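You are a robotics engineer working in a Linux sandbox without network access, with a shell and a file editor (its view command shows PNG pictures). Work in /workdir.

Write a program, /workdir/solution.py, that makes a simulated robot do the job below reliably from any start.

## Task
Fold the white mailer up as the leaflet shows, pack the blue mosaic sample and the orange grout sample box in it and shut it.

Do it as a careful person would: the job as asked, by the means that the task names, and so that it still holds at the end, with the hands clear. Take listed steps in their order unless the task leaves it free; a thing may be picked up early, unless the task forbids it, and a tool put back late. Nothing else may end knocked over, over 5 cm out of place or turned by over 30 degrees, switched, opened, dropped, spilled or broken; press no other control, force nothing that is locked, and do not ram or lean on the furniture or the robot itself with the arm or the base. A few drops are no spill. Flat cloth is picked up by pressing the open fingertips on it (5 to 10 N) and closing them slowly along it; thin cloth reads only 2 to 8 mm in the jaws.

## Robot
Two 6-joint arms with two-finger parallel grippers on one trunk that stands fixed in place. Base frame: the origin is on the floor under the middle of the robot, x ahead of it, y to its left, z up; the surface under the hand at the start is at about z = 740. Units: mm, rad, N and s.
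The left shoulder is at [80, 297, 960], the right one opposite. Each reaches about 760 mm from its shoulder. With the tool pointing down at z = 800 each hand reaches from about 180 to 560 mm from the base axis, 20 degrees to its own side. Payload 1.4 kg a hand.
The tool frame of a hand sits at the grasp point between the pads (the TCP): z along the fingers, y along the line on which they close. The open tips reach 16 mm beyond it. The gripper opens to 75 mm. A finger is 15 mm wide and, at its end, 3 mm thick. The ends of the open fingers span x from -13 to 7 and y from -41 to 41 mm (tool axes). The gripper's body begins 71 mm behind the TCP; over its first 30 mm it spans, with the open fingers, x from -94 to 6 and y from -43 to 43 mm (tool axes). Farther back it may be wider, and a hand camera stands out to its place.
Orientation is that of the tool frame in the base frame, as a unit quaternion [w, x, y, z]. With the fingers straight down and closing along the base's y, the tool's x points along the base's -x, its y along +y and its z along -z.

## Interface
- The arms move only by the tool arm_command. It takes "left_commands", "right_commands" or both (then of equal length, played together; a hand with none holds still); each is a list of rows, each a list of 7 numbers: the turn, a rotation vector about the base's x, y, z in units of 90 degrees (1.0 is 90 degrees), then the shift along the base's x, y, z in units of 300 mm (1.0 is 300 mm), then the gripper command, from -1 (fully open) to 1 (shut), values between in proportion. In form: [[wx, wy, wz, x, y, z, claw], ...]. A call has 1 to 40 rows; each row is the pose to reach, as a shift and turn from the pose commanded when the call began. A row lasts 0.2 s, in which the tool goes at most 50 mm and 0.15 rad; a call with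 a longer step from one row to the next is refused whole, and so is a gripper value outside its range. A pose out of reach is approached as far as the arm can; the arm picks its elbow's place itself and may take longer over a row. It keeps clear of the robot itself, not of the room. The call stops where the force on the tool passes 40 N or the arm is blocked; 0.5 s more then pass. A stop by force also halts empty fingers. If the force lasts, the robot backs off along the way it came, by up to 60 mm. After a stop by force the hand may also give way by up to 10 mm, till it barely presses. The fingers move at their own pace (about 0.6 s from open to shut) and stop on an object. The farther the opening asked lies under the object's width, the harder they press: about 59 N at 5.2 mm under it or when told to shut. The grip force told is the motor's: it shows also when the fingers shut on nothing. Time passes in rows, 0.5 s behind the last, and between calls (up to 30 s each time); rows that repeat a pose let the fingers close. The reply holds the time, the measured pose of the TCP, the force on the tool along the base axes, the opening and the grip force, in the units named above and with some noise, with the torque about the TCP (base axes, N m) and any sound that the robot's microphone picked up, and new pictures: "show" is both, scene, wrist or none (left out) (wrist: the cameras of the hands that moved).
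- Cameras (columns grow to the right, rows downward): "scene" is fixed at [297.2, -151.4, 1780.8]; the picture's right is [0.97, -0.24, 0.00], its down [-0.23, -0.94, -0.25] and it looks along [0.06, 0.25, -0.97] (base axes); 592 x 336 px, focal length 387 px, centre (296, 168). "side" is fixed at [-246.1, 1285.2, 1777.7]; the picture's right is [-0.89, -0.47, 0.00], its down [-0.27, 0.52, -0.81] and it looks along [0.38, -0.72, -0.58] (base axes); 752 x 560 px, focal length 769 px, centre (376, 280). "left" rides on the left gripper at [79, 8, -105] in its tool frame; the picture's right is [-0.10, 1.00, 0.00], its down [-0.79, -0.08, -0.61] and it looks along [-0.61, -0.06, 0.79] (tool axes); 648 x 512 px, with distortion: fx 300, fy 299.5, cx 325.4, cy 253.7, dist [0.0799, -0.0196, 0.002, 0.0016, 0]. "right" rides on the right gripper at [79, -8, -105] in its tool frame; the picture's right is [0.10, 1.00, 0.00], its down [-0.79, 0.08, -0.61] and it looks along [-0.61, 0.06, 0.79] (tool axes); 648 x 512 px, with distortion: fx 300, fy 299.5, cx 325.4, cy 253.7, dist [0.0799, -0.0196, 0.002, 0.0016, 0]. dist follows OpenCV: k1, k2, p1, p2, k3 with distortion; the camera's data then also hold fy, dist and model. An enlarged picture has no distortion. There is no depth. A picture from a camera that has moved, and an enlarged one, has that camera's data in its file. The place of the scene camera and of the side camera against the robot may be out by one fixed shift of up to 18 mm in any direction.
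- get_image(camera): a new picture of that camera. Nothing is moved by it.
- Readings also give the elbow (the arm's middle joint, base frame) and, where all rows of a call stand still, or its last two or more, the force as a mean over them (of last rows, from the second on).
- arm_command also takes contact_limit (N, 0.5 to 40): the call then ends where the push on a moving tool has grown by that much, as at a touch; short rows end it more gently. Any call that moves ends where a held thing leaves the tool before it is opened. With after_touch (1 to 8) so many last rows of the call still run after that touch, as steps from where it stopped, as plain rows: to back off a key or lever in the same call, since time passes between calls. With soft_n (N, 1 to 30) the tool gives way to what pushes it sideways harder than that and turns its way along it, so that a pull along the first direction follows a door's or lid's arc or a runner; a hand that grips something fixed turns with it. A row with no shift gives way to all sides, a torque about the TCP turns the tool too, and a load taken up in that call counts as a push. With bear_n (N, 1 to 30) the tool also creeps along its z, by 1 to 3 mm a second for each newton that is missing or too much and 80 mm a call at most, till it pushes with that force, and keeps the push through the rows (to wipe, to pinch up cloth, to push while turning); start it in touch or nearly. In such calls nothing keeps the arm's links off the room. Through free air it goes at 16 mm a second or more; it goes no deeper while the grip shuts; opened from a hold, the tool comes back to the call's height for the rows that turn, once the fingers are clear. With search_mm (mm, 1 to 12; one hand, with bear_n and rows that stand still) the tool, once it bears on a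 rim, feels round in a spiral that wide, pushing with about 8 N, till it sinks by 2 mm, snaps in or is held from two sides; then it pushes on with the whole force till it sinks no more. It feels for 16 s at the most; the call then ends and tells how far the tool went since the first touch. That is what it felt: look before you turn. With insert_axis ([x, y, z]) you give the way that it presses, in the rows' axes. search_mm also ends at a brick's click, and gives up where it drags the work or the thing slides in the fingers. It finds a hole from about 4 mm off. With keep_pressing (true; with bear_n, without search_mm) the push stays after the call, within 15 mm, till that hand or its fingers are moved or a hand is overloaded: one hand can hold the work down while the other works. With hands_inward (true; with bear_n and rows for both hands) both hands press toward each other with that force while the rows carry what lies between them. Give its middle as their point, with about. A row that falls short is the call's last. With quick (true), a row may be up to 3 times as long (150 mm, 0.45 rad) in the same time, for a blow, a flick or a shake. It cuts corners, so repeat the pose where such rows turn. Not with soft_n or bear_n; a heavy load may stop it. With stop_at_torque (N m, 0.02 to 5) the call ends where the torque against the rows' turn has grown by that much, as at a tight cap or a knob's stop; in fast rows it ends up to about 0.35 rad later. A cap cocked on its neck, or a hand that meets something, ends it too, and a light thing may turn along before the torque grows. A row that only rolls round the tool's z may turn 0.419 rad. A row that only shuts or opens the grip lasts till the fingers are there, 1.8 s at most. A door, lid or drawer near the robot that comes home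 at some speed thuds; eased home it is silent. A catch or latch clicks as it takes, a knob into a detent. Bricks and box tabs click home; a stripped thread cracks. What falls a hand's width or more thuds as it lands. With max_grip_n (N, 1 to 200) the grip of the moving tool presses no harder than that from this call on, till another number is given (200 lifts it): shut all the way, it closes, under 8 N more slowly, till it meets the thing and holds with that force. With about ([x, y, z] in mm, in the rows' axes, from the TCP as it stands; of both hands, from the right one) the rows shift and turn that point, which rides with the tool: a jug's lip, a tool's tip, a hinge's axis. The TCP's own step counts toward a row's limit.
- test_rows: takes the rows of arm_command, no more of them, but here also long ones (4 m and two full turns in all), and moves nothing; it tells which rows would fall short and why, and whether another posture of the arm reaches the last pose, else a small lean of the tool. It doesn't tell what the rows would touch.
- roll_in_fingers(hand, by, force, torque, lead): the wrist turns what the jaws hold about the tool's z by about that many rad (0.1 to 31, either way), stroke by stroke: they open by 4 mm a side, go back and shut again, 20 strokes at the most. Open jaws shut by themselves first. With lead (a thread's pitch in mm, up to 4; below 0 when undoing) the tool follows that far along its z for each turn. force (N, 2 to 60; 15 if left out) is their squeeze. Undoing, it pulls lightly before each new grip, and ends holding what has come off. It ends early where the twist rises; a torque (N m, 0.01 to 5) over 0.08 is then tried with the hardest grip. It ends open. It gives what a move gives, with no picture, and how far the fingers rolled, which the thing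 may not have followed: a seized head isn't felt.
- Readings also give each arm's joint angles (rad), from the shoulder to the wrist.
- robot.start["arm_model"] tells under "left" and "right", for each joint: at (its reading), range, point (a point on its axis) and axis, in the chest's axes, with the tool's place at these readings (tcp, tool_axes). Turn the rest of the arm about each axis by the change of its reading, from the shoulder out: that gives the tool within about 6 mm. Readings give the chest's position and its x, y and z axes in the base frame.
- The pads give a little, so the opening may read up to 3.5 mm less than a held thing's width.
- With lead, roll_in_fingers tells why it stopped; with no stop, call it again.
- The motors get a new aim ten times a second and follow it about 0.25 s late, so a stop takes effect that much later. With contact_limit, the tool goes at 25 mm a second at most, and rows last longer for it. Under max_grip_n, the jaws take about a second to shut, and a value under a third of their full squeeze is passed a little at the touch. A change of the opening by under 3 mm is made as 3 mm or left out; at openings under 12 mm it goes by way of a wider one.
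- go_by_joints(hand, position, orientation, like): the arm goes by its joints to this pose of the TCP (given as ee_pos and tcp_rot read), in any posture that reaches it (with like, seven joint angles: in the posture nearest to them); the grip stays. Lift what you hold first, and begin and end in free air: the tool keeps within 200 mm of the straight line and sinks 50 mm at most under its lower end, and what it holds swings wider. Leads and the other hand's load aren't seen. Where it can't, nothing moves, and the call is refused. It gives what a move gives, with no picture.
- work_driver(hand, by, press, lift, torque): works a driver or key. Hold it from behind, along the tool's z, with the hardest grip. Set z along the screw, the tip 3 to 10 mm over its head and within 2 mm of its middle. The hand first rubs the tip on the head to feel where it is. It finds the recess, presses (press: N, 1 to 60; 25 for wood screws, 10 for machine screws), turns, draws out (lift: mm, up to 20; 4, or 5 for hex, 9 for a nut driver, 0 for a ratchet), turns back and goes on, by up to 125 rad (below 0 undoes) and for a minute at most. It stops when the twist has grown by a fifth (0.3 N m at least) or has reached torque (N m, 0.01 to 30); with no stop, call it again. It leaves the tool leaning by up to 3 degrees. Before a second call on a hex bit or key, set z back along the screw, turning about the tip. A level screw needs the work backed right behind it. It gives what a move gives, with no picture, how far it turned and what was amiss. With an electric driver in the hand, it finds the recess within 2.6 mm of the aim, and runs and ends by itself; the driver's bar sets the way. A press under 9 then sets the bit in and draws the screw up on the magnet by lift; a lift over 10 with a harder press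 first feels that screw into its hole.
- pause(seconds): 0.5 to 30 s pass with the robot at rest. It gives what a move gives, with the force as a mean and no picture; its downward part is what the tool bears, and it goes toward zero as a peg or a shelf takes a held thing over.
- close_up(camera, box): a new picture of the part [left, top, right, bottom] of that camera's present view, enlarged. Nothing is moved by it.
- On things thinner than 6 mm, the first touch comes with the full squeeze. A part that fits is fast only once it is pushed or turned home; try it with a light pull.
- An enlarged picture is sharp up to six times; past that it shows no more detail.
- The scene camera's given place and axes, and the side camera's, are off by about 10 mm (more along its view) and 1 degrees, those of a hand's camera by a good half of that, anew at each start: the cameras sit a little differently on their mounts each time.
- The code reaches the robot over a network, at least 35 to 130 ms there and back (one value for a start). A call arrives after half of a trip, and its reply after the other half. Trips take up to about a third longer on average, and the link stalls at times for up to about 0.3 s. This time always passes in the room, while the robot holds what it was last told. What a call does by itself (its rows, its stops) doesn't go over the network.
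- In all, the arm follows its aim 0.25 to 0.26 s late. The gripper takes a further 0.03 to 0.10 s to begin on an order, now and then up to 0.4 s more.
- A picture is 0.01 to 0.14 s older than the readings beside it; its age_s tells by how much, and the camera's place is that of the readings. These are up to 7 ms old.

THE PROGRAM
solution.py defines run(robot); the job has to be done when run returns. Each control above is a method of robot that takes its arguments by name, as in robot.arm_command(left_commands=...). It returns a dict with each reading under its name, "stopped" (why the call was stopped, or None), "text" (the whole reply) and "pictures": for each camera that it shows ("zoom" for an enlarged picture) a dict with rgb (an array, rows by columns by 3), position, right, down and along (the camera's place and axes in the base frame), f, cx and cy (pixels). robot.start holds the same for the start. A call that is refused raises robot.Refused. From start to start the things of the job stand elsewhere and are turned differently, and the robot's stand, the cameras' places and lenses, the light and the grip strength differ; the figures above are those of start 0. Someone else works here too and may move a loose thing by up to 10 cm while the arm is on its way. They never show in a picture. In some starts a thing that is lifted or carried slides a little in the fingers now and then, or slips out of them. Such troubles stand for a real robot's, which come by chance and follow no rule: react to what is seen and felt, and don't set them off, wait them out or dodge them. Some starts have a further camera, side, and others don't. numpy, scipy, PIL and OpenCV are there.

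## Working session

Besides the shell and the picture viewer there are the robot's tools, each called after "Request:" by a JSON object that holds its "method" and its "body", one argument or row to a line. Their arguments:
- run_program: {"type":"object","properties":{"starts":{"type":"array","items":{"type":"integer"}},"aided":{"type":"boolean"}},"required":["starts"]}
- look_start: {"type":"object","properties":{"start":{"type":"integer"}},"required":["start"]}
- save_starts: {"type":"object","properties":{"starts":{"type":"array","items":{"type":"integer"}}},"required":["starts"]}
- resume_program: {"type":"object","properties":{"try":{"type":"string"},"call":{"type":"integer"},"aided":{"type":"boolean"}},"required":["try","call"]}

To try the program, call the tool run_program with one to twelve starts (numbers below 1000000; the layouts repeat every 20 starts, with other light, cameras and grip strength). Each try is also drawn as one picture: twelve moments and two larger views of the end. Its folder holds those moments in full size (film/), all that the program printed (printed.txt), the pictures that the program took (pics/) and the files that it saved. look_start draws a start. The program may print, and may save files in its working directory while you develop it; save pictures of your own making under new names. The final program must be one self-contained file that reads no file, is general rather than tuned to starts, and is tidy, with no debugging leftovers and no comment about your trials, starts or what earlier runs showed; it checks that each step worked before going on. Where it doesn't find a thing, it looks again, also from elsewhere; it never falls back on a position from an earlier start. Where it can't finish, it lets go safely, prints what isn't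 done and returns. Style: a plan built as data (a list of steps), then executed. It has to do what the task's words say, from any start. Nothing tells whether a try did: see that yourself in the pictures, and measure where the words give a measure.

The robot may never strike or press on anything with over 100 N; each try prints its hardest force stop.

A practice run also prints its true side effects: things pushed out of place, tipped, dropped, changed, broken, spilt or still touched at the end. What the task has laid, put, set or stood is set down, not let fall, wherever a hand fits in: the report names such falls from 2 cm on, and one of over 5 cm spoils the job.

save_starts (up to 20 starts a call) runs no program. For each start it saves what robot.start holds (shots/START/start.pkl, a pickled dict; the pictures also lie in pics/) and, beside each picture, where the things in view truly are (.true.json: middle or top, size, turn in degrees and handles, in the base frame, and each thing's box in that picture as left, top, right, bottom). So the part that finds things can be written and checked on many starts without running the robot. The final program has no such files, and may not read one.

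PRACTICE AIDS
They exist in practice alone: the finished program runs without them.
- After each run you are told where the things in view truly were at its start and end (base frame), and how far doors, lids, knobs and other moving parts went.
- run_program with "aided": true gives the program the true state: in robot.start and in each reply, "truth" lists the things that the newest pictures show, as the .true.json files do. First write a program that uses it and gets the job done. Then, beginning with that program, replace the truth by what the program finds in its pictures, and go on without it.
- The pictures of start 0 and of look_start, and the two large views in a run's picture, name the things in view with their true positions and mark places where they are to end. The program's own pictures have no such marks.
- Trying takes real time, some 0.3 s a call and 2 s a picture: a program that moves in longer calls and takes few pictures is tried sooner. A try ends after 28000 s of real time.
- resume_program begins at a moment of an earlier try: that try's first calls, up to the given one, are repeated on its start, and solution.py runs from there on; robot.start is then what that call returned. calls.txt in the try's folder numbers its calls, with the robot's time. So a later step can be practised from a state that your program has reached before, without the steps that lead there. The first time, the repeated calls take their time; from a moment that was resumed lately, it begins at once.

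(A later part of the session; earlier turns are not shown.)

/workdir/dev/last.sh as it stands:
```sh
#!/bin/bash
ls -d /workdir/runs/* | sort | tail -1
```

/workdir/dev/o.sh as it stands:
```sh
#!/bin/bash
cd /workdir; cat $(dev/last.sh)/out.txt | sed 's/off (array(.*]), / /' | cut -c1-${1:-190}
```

```bash
cd /workdir/dev; cat folds.py; cat dev2.py
```

```text
# ---------------------------------------------------------------- folding

FLIPS = (1, -1)
CARD = 3.0
PIN = 12.0


def jaw(crease, roll, inner, gap):
    """The middle of the fingertips when the one on the crease's inner side stands at inner."""
    return inner + crease.ray(roll) * gap / 2


def pinch_ear(bench, wall):
    """Lifts the wall's left ear off the table: one fingertip pins the card, the other bears on the ear's edge."""
    side, name, along, slant, top = "left", "left %s ear" % wall, 90 * SIGN[wall], -2.5, 34
    hand, crease = bench.hands[side], Crease(bench.mailer, name)
    lean, flip = bench.choose(side, product((0, -10, 10, -20, 20), FLIPS), lambda lean, flip: [
        (jaw(crease, a, crease.at(along, -3, 0, 3), 66), crease.axes(a, lean, flip), 66, bench.mailer) for a in (slant, top)], PANELS)

    def stop(inner, roll, gap, jaws=None, pin=0.0, rest=0.0, pull=0.0):
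        half = crease.ray(roll) * gap / 2
        return inner + half, crease.axes(roll, lean, flip), jaws, wrench((-half, pin * DOWN), (half, rest * DOWN - pull * crease.out))

    def inner():
        return hand.pose()[0] - crease.ray(slant) * hand.gap / 2

    bench.fly(side, *stop(crease.at(along, -3, 0, 45), slant, 66)[:2], 66)
    bench.go(side, stop(crease.at(along, -3, 0, 9), slant, 66))
    bench.settle(side, within=0.8)
    if not bench.touch(side, DOWN, 15, 4):
        raise Trouble("the blank was not felt")
    bench.go(side, stop(inner(), slant, 66, None, 22, 3))
    while hand.grip < 2 and hand.jaws > 55:
        bench.go(side, (None, None, hand.jaws - 3.2), rest=3)
    bench.go(side, (None, None, None, stop(inner(), slant, 62, None, 24, 2, 6)[3]))
    if hand.grip < 10:
        bench.go(side, (None, None, hand.jaws - 3.2), rest=3)
    bench.note("squeeze", side)
    pivot = inner()
    bench.go(side, *[stop(pivot, a, hand.gap, None, 22, -0.5, 6) for a in range(1, top + 1, 3)], turn=1.6)
    bench.note("rolled", side)
    bench.wait(3)
    bench.let_go(side, WIDE, 40 * crease.ray(top + 60))
    bench.look({name: 17})
    if bench.mailer.angles[name] < 9:
        raise Trouble("the ear did not come up")


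def raise_wall(bench, wall, top, place):
    """Takes the raised ear by its edges and turns the wall up with it; on the way the blank slides to place."""
    side, along, slant, start = "left", 127, -3.0, bench.mailer
    hand, far = bench.hands[side], max(0, place[0] - start.place[0]) * (wall == "back")
    carry = 22 + far / 7
    share = [(slant, 0), (12, 0), (22, 0.3 if far > 40 else 0), (carry + 1, 1), (top, 1)]
    course = [(a, np.interp(a, *zip(*share))) for a in np.arange(slant, 22, 4)]
    course += [(np.interp(t, [s for _, s in share[2:4]], [22, carry + 1]), t) for t in np.linspace(share[2][1], 1, 8)]
    course += [(a, 1) for a in np.linspace(carry + 1, top, 8)[1:]]

    def stage(roll, t):
        mailer = start.but({wall: roll - slant}, place=start.place + t * (place - start.place))
        return Crease(mailer, wall), mailer

    def poses(lean, flip):
        for roll, t in course[::-4]:
            crease, mailer = stage(roll, t)
            yield crease.at(along, 33, roll - slant, 3), crease.axes(roll, lean, flip), 56, mailer

    lean, flip = bench.choose(side, product((0, 10, -10, 20, -20), FLIPS), poses, (wall, "left %s ear" % wall, "left outer", "left wing"))
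    crease = Crease(start, wall)
    R = crease.axes(slant, lean, flip)
    bench.fly(side, crease.at(along, 32, 0, 55), R, 70)
    bench.go(side, (crease.at(along, 32, 0, 9), R))
    bench.settle(side)
    if not bench.touch(side, DOWN, 15, 4):
        raise Trouble("the blank was not felt")
    height = crease.locate(hand.pose()[0])[2]
    bench.go(side, (crease.at(along, 32.5, 0, height), R, 0, 3 * DOWN), rest=3, max_grip_n=50)
    bench.note("edge grip", side)
    if not 51 < hand.gap < 58:
        raise Trouble("the ear is not between the fingers")
    _, radius, height = crease.locate(hand.pose()[0])
    stops = []
    for roll, t in course[1:]:
        crease, _ = stage(roll, t)
        stops.append((crease.at(along, radius, roll - slant, height), crease.axes(roll, lean, flip), None,
                      wrench((-30 * crease.ray(roll), (1.5 + 4 * max(0, roll - carry) / 40) * DOWN))))
    bench.go(side, *stops, step=8, turn=3)
    bench.settle(side, within=2)
    bench.note("raised", side)
    bench.mailer = stage(top, 1)[1]
    bench.look(moved=12)
    if bench.mailer.angles[wall] < 0.8 * top:
        raise Trouble("the %s wall did not come up" % wall)


def take_wall(bench, side):
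    """Takes the front wall by its faces; the other hand then lets go."""
    hand, mailer, s = bench.hands[side], bench.mailer, SIGN[side]
    crease, now = Crease(mailer, "front"), mailer.angles["front"]
    options = product((66, 72, 60), (15, 20, 10), (-1,)) if side == "left" else product((-68, -62), (-40, -30, -50), FLIPS)
    along, lean, flip = bench.choose(side, options, lambda along, lean, flip: [
        (crease.at(along, 36, a) - back * crease.axes(a - 90, lean, flip)[:, 2], crease.axes(a - 90, lean, flip), jaws, mailer.but({"front": a}))
        for a, jaws, back in [(now, 28, 0), (now, 28, 50), (90, CARD, 0)]], ("front", "right front ear"), 11)
    tip, R = crease.at(along, 36, now), crease.axes(now - 90, lean, flip)
    bench.fly(side, tip - 50 * R[:, 2], R, 28)
    bench.go(side, (tip,), step=20)
    bench.settle(side)
    bench.go(side, (None, None, 0), rest=3, max_grip_n=50)
    bench.note("face grip", side)
    if hand.gap < 1:
        raise Trouble("the front wall is not between the fingers")
    tip, R = hand.goal = hand.pose()
    now = crease.angle_of(R[:, 1] * np.sign(R[:, 1] @ crease.ray(now + 90))) - 90
    shift = -(tip - crease.origin) @ crease.ray(now + 90) / sind(now)
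    bench.mailer = mailer.but({"front": now}, place=mailer.place + shift * crease.out * (1, 1, 0))
    bench.carry(side, "front")
    bench.go(side, bench.holding(bench.mailer, 3))
    helper = bench.hands[OTHER[side]]
    bench.let_go(helper.side, min(helper.gap + 20, WIDE), 50 * unit(0.25 * UP - helper.pose()[1][:, 2]))
    bench.note("taken %.0f shift %.1f" % (now, shift), side)


def turn_wall(bench, angle, place=None):
    """Turns the held wall while the floor slides to place, and then bears down on it so that the floor stays there."""
    side, start = bench.held[0], bench.feel()
    hand, place, first = bench.hands[side], start.place if place is None else place, start.angles["front"]
    stages = [start.but({"front": first + t * (angle - first)}, place=start.place + t * (place - start.place)) for t in np.linspace(0, 1, 9)]
    bench.go(side, *[bench.holding(stage, 3) for stage in stages], step=12, turn=4)
    bench.settle(side, within=2)
    for _ in range(3):
        height = hand.pose()[0][2]
        hand.goal, hand.way = (hand.pose()[0], hand.goal[1]), np.zeros(6)
        bench.go(side, (None, None, None, bench.holding(stages[-1], PIN)[3]))
        if hand.pose()[0][2] > height - 1.5:
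            break
    hand.goal = hand.pose()[0], hand.goal[1]
    bench.feel()
    bench.carry(side, "front")
    bench.note("pinned", side)


def meet(mailer, name, start, way, R):
    """Where the tips stand when the shut fingers, coming from start along way, meet the panel."""
    balls, frame_, tip = fingers(0), mailer.frames()[name], start
    for _ in range(25):
        tip = tip + way * (panel_distance(name, frame_, tip + balls[:, :3] @ R.T) - balls[:, 3]).min()
    return tip


def pushing(mailer, name, along, depth, R):
    """Where the shut fingers, reaching depth past the panel's edge, hold it as it stands, and how they push."""
    crease, angle = Crease(mailer, name), mailer.angles[name]
    slope = angle + max(0, (crease.angle_of(-R[:, 2]) - angle + 180) % 360 - 180)
    way = crease.ray(slope + 90)
    tip = meet(mailer, name, crease.at(along, crease.width, angle) - depth * crease.ray(slope) - 25 * way, way, R)
    return tip, crease.ray(angle + 90) * crease.torque / (crease.width - depth)


def blend(R0, R1, share):
    return rot(share * rotvec(R1 @ R0.T)) @ R0


def fold_ear(bench, side, wall):
    """Pushes an ear in, well past square."""
    mailer, name, s = bench.feel(), "%s %s ear" % (side, wall), SIGN[side]
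    angles, low = np.linspace(mailer.angles[name], 110, 10), mailer.angles[wall] < 55
    crease = Crease(mailer, name)

    def course(first, last):
        R0, R1 = [mailer.axes(x, s * y, s * spin) for x, y, spin in (first, last)]
        for a in angles:
            stage, R = mailer.but({name: a}), blend(R0, R1, max(a, 0) / 110)
            yield *pushing(stage, name, (104 if low else 96) * SIGN[wall], np.interp(a, (0, 30), (11 if low else 16, 16)), R), R, stage

    def poses(*option):
        for k, (tip, _, R, stage) in enumerate(course(*option)):
            if k == 0:
                yield tip + 8 * crease.out - 50 * R[:, 2], R, 0, stage
            yield tip, R, 0, stage

    firsts = [(-15, 56, 180), (-30, 56, 180), (0, 56, 180), (-15, 56, 135)] if low else [(0, 45, 180), (-20, 45, 180), (-20, 45, 135)]
    option = bench.choose(side, product(firsts, [(-15, 48, 225), (-30, 48, 200)] + [(-15, 48, 180)] * low), poses, (name,), 14)
    stops = [(tip, R, 0, force) for tip, force, R, _ in course(*option)]
    tip, R, _, _ = stops[0]
    before = tip + 8 * crease.out - 10 * crease.ray(angles[0] + 90)
    before[2] = max(before[2], TABLE + 6)
    bench.fly(side, before - 50 * R[:, 2], R, 0)
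    bench.go(side, (before,), step=20, rest=0)
    bench.go(side, *stops, step=10, turn=5)
    bench.settle(side, within=2.5, tries=2)
    bench.note("ear", side)
    bench.truth("ear")
    bench.wait(2)
    bench.let_go(side, 0, -75 * stops[-1][1][:, 2])
    bench.look({name: 61})
    if bench.mailer.angles[name] < 45:
        raise Trouble("the %s does not stay in" % name)


def raise_side(bench, side):
    """Gets the fingers under the tilted side and sweeps it up; the leaning front wall lets its ear slide up the side."""
    holder, s = OTHER[side], SIGN[side]
    outer, top, inner = side + " outer", side + " top", side + " inner"
    ears = dict.fromkeys((side + " front ear", side + " back ear"), 88)

    def course(lean, flip):
        R = Crease(bench.mailer, outer).axes(-56, lean, flip)
        for a in np.arange(20, 91, 10):
            mailer = bench.mailer.but({outer: a, **ears})
            depth = np.interp(a, (30, 70), (22, 50))
            tip, force = pushing(mailer, inner, 0, depth, R)
            yield tip, R, unit(force) * np.interp(a, (10, 40, 60, 90), (130, 260, 200, 170)) / (131 - depth), mailer

    flat = bench.feel().but({"front": 70})
    bench.go(holder, bench.holding(bench.mailer), bench.holding(flat.but(tilt=8 * s)), step=5, turn=2)
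    bench.settle(holder)
    crease = Crease(bench.feel(), outer)
    option = bench.choose(side, product((-25, -32, -15, 0), FLIPS), lambda *option: [(tip, R, 0, m) for tip, R, _, m in list(course(*option))[::2]]
                          + [(crease.at(0, 155, 0, 35), crease.axes(-56, *option), 0, bench.mailer)], (outer, top, inner), 12)
    bench.mailer = bench.mailer.but(tilt=8 * s)
    bench.fly(side, crease.at(0, 155, 0, 35), crease.axes(-56, *option), 0)
    bench.go(side, (crease.at(0, 145, 0, 9),), (crease.at(0, 112, 0, 9),), step=12, rest=0)
    flat = bench.mailer = bench.mailer.but(tilt=0)
    bench.move({holder: [bench.holding(flat), bench.holding(flat, PIN)], side: [(None, None, None, UP)]}, step=5, turn=2)
    bench.feel()
    bench.track(side, [(tip, R, 0, force) for tip, R, force, _ in course(*option)], 4, step=12)
    bench.truth("outer", ["scene"])
    bench.wait(2)
    bench.let_go(side, 0, bench.mailer.way(0, 90 * s, 45))
    bench.look({outer: 50})
    if bench.mailer.angles[outer] < 35:
        raise Trouble("the %s side does not stay up" % side)


UPRIGHT = 87.5


def hold_ears(bench):
    """Raises the back wall by its right ear and ends with a fingertip on each right ear, which keeps both walls upright."""
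    side, name, gap = "right", "right back ear", 56
    start = bench.feel()
    first = start.angles["back"]

    def course(y):
        for a in np.linspace(first, UPRIGHT, 9):
            mailer = start.but({"back": a, name: np.interp(a, (55, 85), (start.angles[name], 86))})
            (F, t), R = mailer.frames()[name], start.axes(np.interp(a, (35, 85), (0, -18)), -y, -90)
            tip = meet(mailer, name, F @ vec(143, -133, 1.5) + t, -F[:, 0], R)
            yield tip, R, 0, 4.5 * Crease(mailer, "back").ray(a + 165), mailer
        x, *rest = start.locate(tip)
        for t in np.linspace(0.25, 1, 7):
            R = start.axes(-18 * (1 - t) ** 1.5, -y, -90)
            yield start.at(x + t * (gap / 2 - x), *rest) - R[:, 1] * np.sign(R[:, 1] @ start.way(1, 0, 0)) * t * gap / 2, R, t * gap, 5 * DOWN, mailer

    def poses(y):
        stops = [(tip, R, jaws, mailer) for tip, R, jaws, _, mailer in course(y)]
        tip, R = stops[0][:2]
        return [(tip + 12 * Crease(start, "back").ray(first) + 30 * UP, R, 0, start)] + stops[::3]

    option = bench.choose(side, product((15, 20, 25, 30)), poses, (name, "right front ear"), 12)
    stops, (above, R, _, _) = list(course(*option)), poses(*option)[0]
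    behind = above - 30 * UP
    bench.fly(side, above, R, 0)
    bench.go(side, (behind,), step=20)
    bench.settle(side)
    bench.truth("behind")
    for stop in stops[:9]:
        bench.track(side, [stop[:4]], 4, step=12)
        bench.truth("", ["scene"])
    bench.truth("up")
    bench.go(side, *[stop[:4] for stop in stops[9:]])
    bench.note("spread", side)
    bench.truth("spread")
    bench.mailer = stops[-1][4]
    bench.go(side, (None, None, None, 9 * DOWN))
    bench.let_go("left", 22, 50 * unit(0.25 * UP - bench.hands["left"].pose()[1][:, 2]))
    bench.held = None
    bench.note("holds", side)
    bench.look()


import pickle, base64, zlib, builtins, traceback
np.set_printoptions(precision=1,suppress=True,linewidth=190)
def print(*a,**k):
    with open('out.txt','a') as f: builtins.print(*a,file=f)
KEYS={'front wall':'front','back wall':'back','lid':'lid','tuck flap':'flap','lid flap':'flap','flap':'flap'}
for _s in('left','right'): KEYS.update({_s+' front ear':_s+' front ear',_s+' back ear':_s+' back ear',_s+' outer wall':_s+' outer',_s+' wall top':_s+' top',_s+' inner wall':_s+' inner',_s+' lid wing':_s+' wing'})
def short(angles): return ' '.join(''.join(w[0] for w in k.split()).upper()+('l' if k=='flap' else '')+'=%.1f'%v for k,v in sorted(angles.items()) if abs(v)>2)
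class Dev(BASE if 'BASE' in globals() else Bench):
    n=0; pics=False
    def call(s,name,**a):
        r=Rig.call(s,name,**a); s.n+=1
        if name=='arm_command':
            odd=[l for l in r['text'].split('\n') if l and not l.startswith(('left_','right_','t:','chest','left joints','right joints','stops so far'))]
            if odd: print('TEXT',s.n,odd,r['stopped'],r['left_ft_force'],r['right_ft_force'])
        return r
    def choose(s,side,*a,**k):
        o=Bench.choose(s,side,*a,**k); print('   choose',side,'%.0f'%s.chosen[0],s.chosen[1:]); return o
    def note(s,tag,side):
        x=s.hands[side]; p,R=x.pose(); B=rz(s.mailer.place[2])
        print(s.n,'  ',tag,side[0],'tip',B.T@(p-s.mailer.at(0,0,0)),'err',B.T@(p-x.goal[0]),'rot',np.degrees(B.T@rotvec(R@x.goal[1].T)),'F',B.T@x.felt(),'gap',x.gap,'grip',x.grip)
    def zoom(s,cam,P,mm):
        c=s.views[cam]; Q=(P-c['position'])@axes_of(c); u,v=project(c,Q); H,W=c['shape'][:2]; b=min(H/2,c['f']*mm/Q[2]/2); a=b*W/H
        u=np.clip(u,a,W-a); v=np.clip(v,b,H-b)
        return s.call('close_up',camera=cam,box=[int(u-a),int(v-b),int(u+a),int(v+b)])
    def truth(s,tag='',cams=None,mm=430):
        if 'MOCK' in globals(): return
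        T={}; s.shots={}
        for cam in cams or list(s.views):
            r=s.zoom(cam,s.mailer.at(30,0,70),mm); T.update({t['name']:t for t in r.get('truth',[])}); s.shots[cam]=r['pictures'].get('zoom')
        ang={KEYS.get(n[13:],n):t['now'] for n,t in T.items() if 'now' in t}; m=T.get('white mailer'); place=None; s.T=T
        if m:
            place=vec(*m['centre'][:2],m['yaw']+90); f=Mailer((0,0,0),{**s.mailer.angles,**ang}).frames(); A=[];Bs=[]
            for n,t in T.items():
                k=KEYS.get(n[13:]); mid={'front':(-95.4,0),'back':(95.5,0),'lid':(189,0),'outer':(0,134.5),'top':(0,169.5),'inner':(0,204)}.get(k and k.split()[-1])
                if mid and abs(ang.get(k,0))<3: A.append((f[k][0]@vec(mid[0],mid[1]*(-1 if 'right' in k else 1),1.5)+f[k][1])[:2]); Bs.append(t['centre'][:2])
            if len(A)>=2:
                A=np.array(A+[(0,0)]); Bs=np.array(Bs+[m['centre'][:2]]); a=A-A.mean(0); b=Bs-Bs.mean(0); yaw=np.degrees(np.arctan2((a[:,0]*b[:,1]-a[:,1]*b[:,0]).sum(),(a*b).sum()))
                if abs(yaw-place[2])<1: place[2]=yaw
            if not hasattr(s,'bias'): s.bias=s.mailer.place-place
            place=place+s.bias
        print(s.n,'t=%.0f'%s.reply.get('t',0),tag,'box',place,'off',None if m is None else (place-s.mailer.place,m['centre'][2],m['tilt']),short(ang))
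        return place,ang
    def look(s,expect=(),moved=4):
        s.mailer=s.mailer.but(expect)
        if 'MOCK' in globals(): return
        prior=s.mailer; place,ang=s.truth('look',list(s.views))
        s.mailer=s.mailer.but(ang,place=s.mailer.place if place is None else place)
        if getattr(s,'held',None): s.carry(*s.held[:2])
        for h in s.hands: s.shots[h]=s.call('get_image',camera=h)['pictures'][h]
        pickle.dump(dict(shots=s.shots,prior=(prior.place,prior.angles),true=(s.mailer.place,s.mailer.angles),expect=dict(expect),bias=s.bias,hands={h:dict(x.__dict__) for h,x in s.hands.items()},T=s.T),open('look_%03d.pkl'%s.n,'wb'))
    def save(s,tag):
        d={k:v for k,v in s.__dict__.items() if k not in('robot','reply','hands','shots','T','dice','mailer')}; d['hands']={h:dict(x.__dict__) for h,x in s.hands.items()}; d['mailer']=(s.mailer.place,s.mailer.angles)
        pickle.dump(d,open('state_%s.pkl'%tag,'wb')); print('SAVED',tag,'call',s.n)
def dev(robot):
    if 'STATE' in globals():
        g=Dev.__new__(Dev); d=pickle.loads(zlib.decompress(base64.b64decode(STATE))); g.__dict__.update(d); g.robot=robot; g.reply=robot.start; g.dice=np.random.default_rng(0); g.mailer=Mailer(*d['mailer'])
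        for h,v in d['hands'].items():
            x=Hand.__new__(Hand); x.__dict__.update(v); g.hands[h]=x
        return g
    g=Dev(robot)
    g.views={k:{**{a:b for a,b in v.items() if a!='rgb'},'shape':v['rgb'].shape} for k,v in g.views.items()}
    T={t['name']:t for t in robot.start['truth']}; m=T['white mailer']; place=vec(*m['centre'][:2],m['yaw']+90); g.mailer=Mailer(place)
    g.leaflet=max(g.mailer.at(309,y,0)[0] for y in(-80,80))+10
    g.board=vec(*np.mean([T[n]['centre'][:2] for n in('blue mosaic sample','orange grout sample box')],0),772)
    if 'MOCK' in globals():
        g.park('right'); return g
    rng=np.random.default_rng(1); shots={h:[] for h in SHOULDER}; DN=np.diag([-1.,1,-1])
    for h,o in (('right','left'),('left','right')):
        g.park(o); x=g.hands[h]
        while len(shots[h])<8:
            p=g.mailer.at(rng.uniform(-90,90),rng.uniform(-130,130),rng.uniform(60,120))
            R=rz(np.degrees(np.arctan2(*(p-SHOULDER[h])[1::-1])))@ry(rng.uniform(-40,25))@rx(rng.uniform(-35,35))@rz(rng.uniform(-100,100))@DN
            cam=p+R@vec(79,0,-121); al=R@vec(-0.61,0,0.79)
            if al[2]>-0.65 or g.margin(h,p,R,75,g.mailer)[0]<15: continue
            hit=rz(-g.mailer.place[2])@(cam+al*(740-cam[2])/al[2]-g.mailer.at(0,0,0))
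            if abs(hit[1])>150 or not -90<hit[0]<200: continue
            g.fly(h,p,R,75,show='wrist'); sh=shot_of(x,g.reply['pictures'][h],g.mailer.place)
            if sh: shots[h].append(sh); g.mailer.place=adjust(g,{k:v for k,v in shots.items() if v},g.mailer.place)
            else: print('no fit')
        print(h,'%.2f'%x.misfit,x.error[:6]*1e3,x.error[6:9],g.mailer.place)
    g.look(); g.save('cal')
    return g
def run(robot):
    g=dev(robot)
    try: exp(g)
    except Exception as e: print(traceback.format_exc()[-500:])
```

```bash
cd /workdir/dev; cat core.py rig.py
```

```text
import math
import re
from itertools import product
import numpy as np
import cv2
from scipy.ndimage import map_coordinates
from scipy.spatial.distance import cdist
from scipy.spatial.transform import Rotation

# ---------------------------------------------------------------- geometry

def vec(*a):
    return np.array(a, float)


def unit(v):
    v = np.asarray(v, float)
    return v / np.linalg.norm(v)


def cross(a, b):
    return vec(a[1] * b[2] - a[2] * b[1], a[2] * b[0] - a[0] * b[2], a[0] * b[1] - a[1] * b[0])


def rot(w):
    return cv2.Rodrigues(np.asarray(w, float))[0]


def rotvec(R):
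    return Rotation.from_matrix(R).as_rotvec()


def rx(deg):
    return rot([math.radians(deg), 0, 0])


def ry(deg):
    return rot([0, math.radians(deg), 0])


def rz(deg):
    return rot([0, 0, math.radians(deg)])


def sind(deg):
    return math.sin(math.radians(deg))


def cosd(deg):
    return math.cos(math.radians(deg))


def frame(z, x):
    """Tool axes with the fingers along z and the camera's side toward x."""
    z = unit(z)
    x = unit(np.asarray(x, float) - z * np.dot(x, z))
    return np.column_stack([x, cross(z, x), z])


# ---------------------------------------------------------------- the arms

TIP = 16.0
TABLE = 740.0
SHOULDER = {"left": vec(60, 300, 960), "right": vec(60, -300, 960)}
Q_MIN = vec(-2.58, -1.535, 0.40, -1.535, -1.535, -2.059)
Q_MAX = vec(2.58, 2.059, 3.054, 1.535, 1.535, 2.059)
FLANGE = np.array([[0, 0, 1.0], [0, 1, 0], [-1, 0, 0]])
STIFFNESS = vec(80, 80, 80, 10, 10, 10)
DEAD_BAND = vec(0.0045, 0.014, 0.011, 0.009, 0.009, 0.007)
SAG = vec(0, -0.003, 0, -0.002, -0.001, 0)


def chain(side, q):
    """Fingertip, tool axes, and each joint's point and axis."""
    R = rot([0, 0, q[0]])
    across = R[:, 1]
    shoulder = SHOULDER[side] + 20 * R[:, 0]
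    elbow = shoulder + R @ rot([0, q[1], 0]) @ vec(0, 0, 264)
    wrist = elbow + R @ rot([0, q[1] + q[2] - math.pi / 2, 0]) @ vec(245, 0, 60)
    R = R @ rot([0, q[1] + q[2] + q[3] - math.pi / 2, 0])
    centre, yaw_axis = wrist + 74 * R[:, 0], R[:, 2]
    R = R @ rot([0, 0, q[4]]) @ rot([q[5], 0, 0]) @ FLANGE
    points = np.array([SHOULDER[side], shoulder, elbow, wrist, centre, centre])
    axes = np.array([vec(0, 0, 1), across, across, across, yaw_axis, R[:, 2]])
    return centre + R @ vec(44, 0, 166.3 + TIP), R, points, axes


def solve(side, tip, R):
    """Joint angles that put the fingertip there, or None."""
    w = tip - R @ vec(44, 0, 166.3 + TIP) - SHOULDER[side]
    q1 = math.atan2(w[1], w[0])
    local = rot([0, 0, -q1]) @ R
    q5 = math.asin(np.clip(local[1, 2], -1, 1))
    pitch = math.atan2(-local[2, 2], local[0, 2])
    r, h = math.hypot(w[0], w[1]) - 20 - 74 * math.cos(pitch), w[2] + 74 * math.sin(pitch)
    fore = math.hypot(245, 60)
    c = (r * r + h * h - 264 ** 2 - fore ** 2) / (2 * 264 * fore)
    if abs(c) > 1:
        return None
    bend = math.acos(c)
    q2 = math.atan2(r, h) - math.atan2(fore * math.sin(bend), 264 + fore * math.cos(bend))
    q3 = bend + math.atan2(60, 245)
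    q4 = (pitch - q2 - q3 + 1.5 * math.pi) % (2 * math.pi) - math.pi
    roll = (rot([0, pitch, 0]) @ rot([0, 0, q5])).T @ local @ FLANGE.T
    return vec(q1, q2, q3, q4, q5, math.atan2(roll[2, 1], roll[1, 1]))


def slack(q):
    """How far (rad) a posture is from the nearest joint limit."""
    return -9.0 if q is None else min((q - Q_MIN).min(), (Q_MAX - q).min())


def jacobian(side, q):
    tip, _, points, axes = chain(side, q)
    return np.vstack([np.cross(axes, tip - points).T, axes.T])


def gravity_torque(side, q):
    tip, R, P, A = chain(side, q)
    centres = np.array([(P[1] + P[2]) / 2, (P[2] + P[3]) / 2, (P[3] + P[4]) / 2, P[4], tip + R @ vec(-40, 0, -100)])
    weights = vec(1.47, 0.98, 0.47, 0.4, 0.72) * 9.81e-3
    torque = np.zeros(6)
    for j in range(1, 6):
        arm = weights[j - 1:] @ (centres[j - 1:] - P[j])
        torque[j] = arm[0] * A[j][1] - arm[1] * A[j][0]
    return torque


# ---------------------------------------------------------------- the hands

WIDE = 75.0
ERROR_PRIOR = vec(*[0] * 12, 0.6e-3, 1e-3, 10e-3, 3e-3, 0, 0, 0, 0, -0.006)
ERROR_SIGMA = vec(0.02, 0.02, 0.02, 0.05, 0.05, 0.06, 6, 6, 6, 0.008, 0.008, 0.008,
                  0.5e-3, 1e-3, 3e-3, 3e-3, 2, 2, 1.5, 0.003, 0.003)
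PLAY = vec(0.0025, 0.0006, 0, 0, 0.0012, 0.001)
FLEX = vec(0.06, 0.06, 0.07, 0.08, 0.06, 0.06)


def rows_between(side, q0, q1):
    """How many rows a straight way in the joints needs."""
    fastest = 0
    poses = [chain(side, q0 + (q1 - q0) * t)[:2] for t in np.linspace(0, 1, 9 if np.abs(q1 - q0).max() > 0.1 else 2)]
    for (p0, R0), (p1, R1) in zip(poses, poses[1:]):
        shift = np.linalg.norm(p1 - p0 - TIP * (R1 - R0)[:, 2])
        fastest = max(fastest, shift / 44, np.linalg.norm(rotvec(R1 @ R0.T)) / 0.135)
    return max(1, math.ceil(fastest * (len(poses) - 1)))


class Hand:
    """One arm: its readings, what it was last told, and how its readings err."""

    def __init__(self, side, start):
        self.side = side
        self.error = ERROR_PRIOR.copy()
        self.read(start)
        self.aim = self.q.copy()
        self.way = np.zeros(6)
        self.jaws = min(self.gap, WIDE)
        self.push = np.zeros(6)
        self.goal = self.pose()
        pic, (tip, R, _, _) = start["pictures"][side], chain(side, self.q)
        self.mount = R.T @ (pic["position"] - tip), R.T @ axes_of(pic)

    def read(self, reply):
        j, s = reply[self.side + "_joint angles"], (-1 if self.side == "left" else 1)
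        q = vec(s * j[0], j[1], j[3], j[4], -s * (j[5] - math.pi / 2), s * j[6])
        self.q = q
        self.gap = reply[self.side + "_finger_gap"]
        self.grip = reply[self.side + "_grip_force"]
        self.force = np.array(reply[self.side + "_ft_force"], float)

    def drift(self, q, error):
        return error[:6] + vec(0, *error[12:16], 0) * gravity_torque(self.side, q)

    def model(self, q, give, error):
        """True fingertip pose for these motor angles."""
        tip, R, _, _ = chain(self.side, q + self.drift(q, error) - give)
        tilt, foot = rot([*error[19:21], 0]), SHOULDER[self.side]
        return foot + error[16:19] + tilt @ (tip - foot), tilt @ R

    def lean(self):
        """How far the links trail their motors, by play and by bending under a push."""
        lag = self.aim - self.q
        return PLAY * np.tanh(lag / 0.003) + FLEX * (lag - np.clip(lag, SAG - DEAD_BAND, SAG + DEAD_BAND))

    def pose(self):
        return self.model(self.q, self.lean(), self.error)

    def felt(self):
        """The force with which the fingertip pushes, as the joints' lag shows it."""
        A = jacobian(self.side, self.q)[:3].T / 1000 / (STIFFNESS * DEAD_BAND)[:, None]
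        return np.linalg.solve(A.T @ A + 0.01 * np.eye(3), A.T @ ((self.aim - self.q - SAG) / DEAD_BAND))

    def lens(self, error):
        return self.mount[0] + error[6:9], rot(error[9:12]) @ self.mount[1]

    def camera(self):
        (tip, R), (p, C) = self.pose(), self.lens(self.error)
        return tip + R @ p, R @ C

    def posture(self, tip, R):
        """Motor angles for a true fingertip pose, or None."""
        tilt, foot = rot([*self.error[19:21], 0]), SHOULDER[self.side]
        q = solve(self.side, foot + tilt.T @ (tip - foot - self.error[16:19]), tilt.T @ R)
        return None if q is None else q - self.drift(q, self.error)

    def rows(self, aims):
        """Rows of an arm command for a list of (joint aim, jaws)."""
        (p0, R0, _, _), rows = chain(self.side, self.aim), []
        for q, jaws in aims:
            p, R, _, _ = chain(self.side, q)
            shift = p - p0 - TIP * (R - R0)[:, 2]
            rows.append(np.r_[rotvec(R @ R0.T) / (math.pi / 2), shift / 300, np.clip(1 - 2 * jaws / WIDE, -1, 1)].tolist())
        return rows


class Trouble(Exception):
    pass


class Rig:
    """Both hands, moved along true fingertip paths in spite of soft, sticky joints."""

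    def __init__(self, robot):
        self.robot = robot
        self.reply = robot.start
        self.hands = {side: Hand(side, robot.start) for side in SHOULDER}
        self.views = {k: v for k, v in robot.start["pictures"].items() if k not in SHOULDER}

    def call(self, name, **args):
        self.reply = getattr(self.robot, name)(**args)
        if "left_ee_pos" in self.reply:
            for hand in self.hands.values():
                hand.read(self.reply)
        return self.reply

    def send(self, aims, tries=5, **options):
        """Plays lists of (joint aim, jaws), one list for each moving hand; card that slides off a finger does not end them."""
        count = max(len(a) for a in aims.values())
        aims = {s: a + [a[-1]] * (count - len(a)) for s, a in aims.items()}
        steps = {s: [] for s in aims}
        last = {s: self.hands[s].aim for s in aims}
        for k in range(count):
            parts = max(rows_between(s, last[s], a[k][0]) for s, a in aims.items())
            for s, a in aims.items():
                steps[s] += [(last[s] + (a[k][0] - last[s]) * (i + 1) / parts, a[k][1]) for i in range(parts)]
                last[s] = a[k][0]
        total = len(next(iter(steps.values())))
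        for first in range(0, total, 40):
            args = {s + "_commands": self.hands[s].rows(a[first:first + 40]) for s, a in steps.items()}
            reply = self.call("arm_command", **args, **(options if first + 40 >= total else {}))
            halted = reply["stopped"] or ("short" in reply["text"] and reply["text"])
            for s, a in steps.items():
                hand = self.hands[s]
                hand.aim, hand.jaws = a[first:first + 40][-1]
                if halted:
                    hand.aim = hand.q.copy()
            if halted and "left the tool" in halted and tries:
                row = re.search(r"row (\d+)", reply["text"])
                done = min(first + int(row[1]) - 1, total - 1) if row else first
                return self.send({s: a[done:] for s, a in steps.items()}, tries - 1, **options)
            if halted:
                for s in steps:
                    self.hands[s].goal, self.hands[s].push = self.hands[s].pose(), np.zeros(6)
                raise Trouble("the arm was stopped: " + halted)

    def aims_along(self, side, stops, step=30.0, turn=7.0):
        """Joint aims through stops (tip, axes, jaws, push); None keeps the last value."""
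        hand = self.hands[side]
        (tip0, R0), jaws, push0 = hand.goal, hand.jaws, hand.push
        q0, out = hand.q, []
        for stop in stops:
            tip, R, jaws, push = [b if a is None else a for a, b in zip([*stop, None, None, None], (tip0, R0, jaws, push0))]
            push, w = np.r_[push, 0, 0, 0, 0, 0][:6], rotvec(R @ R0.T)
            n = max(1, math.ceil(np.linalg.norm(tip - tip0) / step), math.ceil(math.degrees(np.linalg.norm(w)) / turn),
                    math.ceil(np.linalg.norm((push - push0)[:3]) / 4))
            for t in np.arange(1, n + 1) / n:
                q = hand.posture(tip0 + t * (tip - tip0), rot(t * w) @ R0)
                if slack(q) < 0:
                    raise Trouble("the %s hand cannot reach %s" % (side, np.round(tip)))
                hand.way = np.clip(hand.way + (q - q0) / 0.0015, -1, 1)
                load = jacobian(side, q).T @ (push0 + t * (push - push0)) / 1000
                out.append((np.clip(q + SAG + (DEAD_BAND + PLAY) * hand.way + load * (1 + FLEX) / STIFFNESS, Q_MIN, Q_MAX), jaws))
                q0 = q
            tip0, R0, push0 = tip, R, push
        hand.goal, hand.push = (tip0, R0), push0
        return out

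    def move(self, paths, step=30.0, turn=7.0, rest=1, **options):
        aims = {s: self.aims_along(s, stops, step, turn) for s, stops in paths.items()}
        self.send({s: a + [a[-1]] * rest for s, a in aims.items()}, **options)

    def swing(self, side, postures, jaws=None, **options):
        """Goes by the joints through these postures, in free air."""
        hand, aims = self.hands[side], []
        for q0, q in zip([hand.q, *postures], postures):
            hand.way = np.clip((q - q0) / 0.0015, -1, 1)
            aims.append((q + SAG + DEAD_BAND * hand.way, hand.jaws if jaws is None else jaws))
        hand.goal, hand.push = hand.model(postures[-1], PLAY * hand.way, hand.error), np.zeros(6)
        self.send({side: aims + aims[-1:]}, **options)

    def settle(self, *sides, within=1.2, tries=3):
        """Trims the aim of free hands till their tips stand at the goal."""
        for _ in range(tries):
            aims = {}
            for s in sides:
                hand = self.hands[s]
                if np.linalg.norm(hand.pose()[0] - hand.goal[0]) < within:
                    continue
                miss = hand.posture(*hand.goal) - hand.posture(*hand.pose())
                way = np.sign(miss) * (np.abs(miss) * np.linalg.norm(jacobian(s, hand.q)[:3], axis=0) > 0.4)
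                lead = way * np.maximum(way * (hand.aim - hand.q), 0.8 * DEAD_BAND + way * SAG)
                hand.way = np.where(way == 0, hand.way, way)
                aims[s] = [(np.clip(np.where(way == 0, hand.aim, hand.q + miss + lead), Q_MIN, Q_MAX), hand.jaws)] * 2
            if not aims:
                return
            self.send(aims)

    def track(self, side, stops, most=8.0, **options):
        """Goes through the stops one by one, and pushes harder, by most newtons at most, where the tip falls behind."""
        hand, extra = self.hands[side], np.zeros(6)
        for tip, R, jaws, push in stops:
            self.move({side: [(tip, R, jaws, np.r_[push, 0, 0, 0][:6] + extra)]}, **{"rest": 0, **options})
            J = jacobian(side, hand.q)[:3]
            extra[:3] += np.linalg.solve(J / STIFFNESS @ J.T / 1000 + 0.8 * np.eye(3), hand.goal[0] - hand.pose()[0])
            extra *= most / max(most, np.linalg.norm(extra))
            self.note("track %s" % np.round(extra[:3], 1), side)

    def anchor(self, side):
        """Takes the place where the hand stands as its goal."""
        hand = self.hands[side]
        hand.goal, hand.way = hand.pose(), np.zeros(6)

    def touch(self, side, way, far, force=5.0, step=1.5):
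        """Feels along way till the tip meets something; returns whether it did."""
        hand = self.hands[side]
        start, R = hand.goal
        for k in range(1, int(far / step) + 1):
            before = hand.pose()[0]
            self.move({side: [(start + way * step * k, R)]}, rest=0)
            if k > 1 and hand.felt() @ way > force and (hand.pose()[0] - before) @ way < 0.5 * step:
                self.anchor(side)
                return True
        return False
```

Request:
{"method": "resume_program", "body": {
  "try": "050_start3",
  "call": 129,
  "aided": true
}}

```text
start 3: the program ran to its end; ended at 312 s after 48 calls; force stops 0; side effects: sample mailer is still touched; picture: runs/051_start3/film.png
truly, at the start (base frame, mm): white mailer middle [397.0, 145.0, 741.0], turned -91.0 degrees; blue mosaic sample middle [439.0, -185.0, 760.0], turned -83.0 degrees; white mailer inside top [401.0, 145.0, 743.0], turned -91.0 degrees; orange grout sample box middle [528.0, -176.0, 761.0], turned -88.0 degrees; white mailer front wall middle [302.0, 147.0, 741.0], turned to 0.0 degrees (shut 90.0, open 0.0); white mailer left front ear middle [305.0, 275.0, 741.0], turned to -0.0 degrees (shut 90.0, open 0.0); white mailer left outer wall middle [400.0, 280.0, 741.0], turned to 0.0 degrees (shut 90.0, open 0.0); white mailer left wall top middle [400.0, 314.0, 741.0], turned to 0.0 degrees (shut 90.0, open 0.0); white mailer back wall middle [493.0, 143.0, 741.0], turned to -0.0 degrees (shut 90.0, open 0.0); white mailer left back ear middle [494.0, 271.0, 741.0], turned to 0.0 degrees (shut 90.0, open 0.0); white mailer right front ear middle [300.0, 18.0, 741.0], turned to -0.0 degrees (shut 90.0, open 0.0); white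 mailer left inner wall middle [401.0, 349.0, 741.0], turned to 0.0 degrees (shut 90.0, open 0.0); white mailer right outer wall middle [394.0, 10.0, 741.0], turned to 0.0 degrees (shut 90.0, open 0.0); blue work shorts middle [514.0, -368.0, 772.0], its own corners (two of the hem, then the upper outer ends) [[554.0, -320.0, 741.0], [444.0, -340.0, 741.0], [427.0, -317.0, 766.0], [557.0, -277.0, 745.0]], the middle of its top edge [429.0, -360.0, 785.0], 20% lying open; white mailer right wall top middle [393.0, -25.0, 741.0], turned to 0.0 degrees (shut 90.0, open 0.0); white mailer right back ear middle [489.0, 14.0, 741.0], turned to 0.0 degrees (shut 90.0, open 0.0)
truly, at the end (base frame, mm): white mailer middle [405.0, 197.0, 741.0], turned -88.0 degrees; blue mosaic sample middle [439.0, -185.0, 760.0], turned -83.0 degrees; white mailer inside top [409.0, 197.0, 743.0], turned -88.0 degrees; orange grout sample box middle [528.0, -176.0, 761.0], turned -88.0 degrees; white mailer left back ear middle [489.0, 327.0, 762.0], turned to 16.8 degrees (shut 90.0, open 0.0); white mailer left outer wall middle [400.0, 332.0, 741.0], turned to 0.0 degrees (shut 90.0, open 0.0); white mailer right front ear middle [337.0, 67.0, 771.0], turned to -14.0 degrees (shut 90.0, open 0.0); white mailer back wall middle [498.0, 200.0, 755.0], turned to 25.1 degrees (shut 90.0, open 0.0); white mailer left wall top middle [399.0, 367.0, 742.0], turned to 0.8 degrees (shut 90.0, open 0.0); white mailer right outer wall middle [410.0, 62.0, 742.0], turned to 0.1 degrees (shut 90.0, open 0.0); white mailer front wall middle [340.0, 195.0, 773.0], turned to 87.5 degrees (shut 90.0, open 0.0); white mailer left front ear middle [330.0, 323.0, 771.0], turned to -10.9 degrees (shut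 90.0, open 0.0); white mailer right wall top middle [411.0, 27.0, 742.0], turned to 0.1 degrees (shut 90.0, open 0.0); white mailer left inner wall middle [398.0, 401.0, 742.0], turned to 0.0 degrees (shut 90.0, open 0.0); white mailer right inner wall middle [412.0, -7.0, 742.0], turned to -0.0 degrees (shut 90.0, open 0.0); white mailer left lid wing middle [580.0, 319.0, 795.0], turned to 0.1 degrees (shut 90.0, open 0.0)
truly, parts that move: white mailer front wall turns from 90 (shut) to 0 (open) degrees: 0 at the start, 0 to 147.8 on the way, 87.5 at the end; white mailer left front ear turns from 90 (shut) to 0 (open) degrees: -0 at the start, -31.2 to 37.5 on the way, -10.9 at the end; white mailer left outer wall turns from 90 (shut) to 0 (open) degrees: 0 at the start, -4.3 to 0.6 on the way, 0 at the end; white mailer left wall top turns from 90 (shut) to 0 (open) degrees: 0 at the start, 0 to 3.5 on the way, 0.8 at the end; white mailer back wall turns from 90 (shut) to 0 (open) degrees: -0 at the start, -0.2 to 62.1 on the way, 25.1 at the end; white mailer left back ear turns from 90 (shut) to 0 (open) degrees: 0 at the start, 0 to 38.5 on the way, 16.8 at the end; white mailer right front ear turns from 90 (shut) to 0 (open) degrees: -0 at the start, -31.2 to 0.1 on the way, -14 at the end; white mailer left inner wall turns from 90 (shut) to 0 (open) degrees: 0 at the start, 0 to 0 on the way, 0 at the end
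```

```bash
cd /workdir/dev; ./o.sh 200
```

```text
132    pin l tip [34.3 60.6  4.3] err [-0.7  0.6  1.3] rot [0.2 0.1 0.1] F [ -0.2  -0.9 -17.5] gap 0.0 grip 44.9
136 t=0 look box [400.5 203.4   0.7]  741.0, 0) B=25.3 F=51.3 LBE=16.8 LFE=13.7
   choose right 16 ('right front ear', ((-30, -45, 225), (0, -45, 180)))
141    track [-1.9 -0.7 -0.5] r tip [-94.  -53.3  44.2] err [15.9  6.7 13.8] rot [ 2.3 -2.7 -1.4] F [-0.6 -3.4  4.8] gap 0.0 grip 22.6
142 t=0  box [400.5 203.4   0.8]  742.0, 0) B=25.3 F=67.7 LBE=16.8 LFE=13.7
143    track [-1.4 -0.8 -0.2] r tip [-82.  -53.9  52.6] err [11.7  6.1 10.1] rot [ 1.9 -2.2 -1.3] F [-0.3 -5.1  6.1] gap 0.0 grip 22.0
144 t=0  box [400.5 203.4   0.9]  742.0, 0) B=25.3 F=80.1 LBE=16.8 LFE=13.7
145    track [-0.8 -0.6 -0.1] r tip [-67.5 -55.8  56.3] err [7.1 4.2 6.1] rot [ 1.5 -1.6 -0.8] F [ 1.6 -2.7  1.8] gap 0.0 grip 22.3
146 t=0  box [402.5 202.4   2.2]  742.0, 0) B=25.3 F=91.5 LBE=16.8 LFE=13.7
147    track [ 1.2 -0.2 -1.1] r tip [-61.2 -54.4  55.3] err [-7.4  5.6  5.7] rot [1.2 0.4 1.2] F [ 3.7 -2.5  0.3] gap 0.0 grip 22.1
148 t=0  box [402.5 202.4   2.2]  742.0, 0) B=25.3 F=98.5 LBE=16.8 LFE=13.6
149    track [ 1.9  0.5 -2.3] r tip [-53.7 -53.4  56.1] err [-13.    6.6  11.4] rot [1.5 1.7 2.1] F [ 4.8 -0.4 -2.9] gap 0.0 grip 22.0
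150 t=0  box [403.5 202.4   2.3]  742.0, 0) B=25.3 F=106.0 LBE=16.8 LFE=13.1 LO=-2.1
151    track [ 1.9  0.2 -2.4] r tip [-45.7 -52.   53.2] err [-12.3   8.   13.4] rot [1.9 1.5 2.4] F [ 4.4 -0.6 -3.4] gap 0.0 grip 21.8
152 t=0  box [403.5 202.4   2.2]  743.0, 1) B=25.3 F=114.8 LBE=16.8 LFE=12.6 LO=-4.3 LT=3.5
153    track [ 0.7 -0.4 -0.6] r tip [-31.6 -55.8  38.2] err [-4.6  4.2  4.5] rot [1.  0.4 1. ] F [ 2.5 -1.5 -2.5] gap 0.0 grip 22.4
154 t=0  box [405.5 202.4   3. ]  741.0, 0) B=25.1 F=134.4 LBE=16.8
155    track [ 1.3  0.3 -2.1] r tip [-29.8 -55.1  38. ] err [-7.9  4.9 11.4] rot [1.5 1.3 1.4] F [ 2.8 -0.3 -4.1] gap 0.0 grip 22.3
156 t=0  box [405.5 202.4   3. ]  741.0, 0) B=25.1 F=136.6 LBE=16.8 LFE=-2.9 RFE=-3.5
157    track [ 1.4  0.4 -2.6] r tip [-27.3 -53.2  36.1] err [-9.1  6.8 17.4] rot [2.6 1.6 2. ] F [ 2.5 -0.  -5.5] gap 0.0 grip 22.1
158 t=0  box [405.5 202.4   3. ]  741.0, 0) B=25.1 F=141.8 LBE=16.8 LFE=-14.6 RFE=-13.7
159    push 3 r tip [-26.2 -53.4  34.8] err [-8.1  6.6 16.1] rot [2.7 1.3 2.1] F [ 2.9  0.9 -6.3] gap 0.0 grip 22.3
160 t=0  box [405.5 202.4   3. ]  741.0, 0) B=25.1 F=142.7 LBE=16.8 LFE=-18.4 RFE=-17.1
161    push 6 r tip [-25.4 -52.7  33.9] err [-7.2  7.3 15.2] rot [2.8 1.  2.1] F [ 3.4  0.6 -9. ] gap 0.0 grip 22.0
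162 t=0  box [405.5 202.4   3.1]  741.0, 0) B=25.1 F=144.4 LBE=16.8 LFE=-22.3 RFE=-21.6
163    push 10 r tip [-23.9 -52.1  32.8] err [-5.7  7.9 14.1] rot [2.8 0.6 1.8] F [  4.1   0.  -12.4] gap 0.0 grip 22.3
164 t=0  box [405.5 202.4   3.1]  741.0, 0) B=25.1 F=147.1 LBE=16.8 LFE=-27.9 RFE=-27.9
169 t=0 look box [405.5 202.4   3.2]  741.0, 0) B=25.1 F=87.5 LBE=16.8 LFE=-10.9 RFE=-14.1
173 t=0 free box [405.5 202.4   3.2]  741.0, 0) B=25.1 F=87.5 LBE=16.8 LFE=-10.9 RFE=-14.1
175 t=0 free box [405.5 202.4   3.2]  741.0, 0) B=25.1 F=87.5 LBE=16.8 LFE=-10.9 RFE=-14.1
177 t=0 free box [405.5 202.4   3.2]  741.0, 0) B=25.1 F=87.5 LBE=16.8 LFE=-10.9 RFE=-14.0
SAVED w call 177
```

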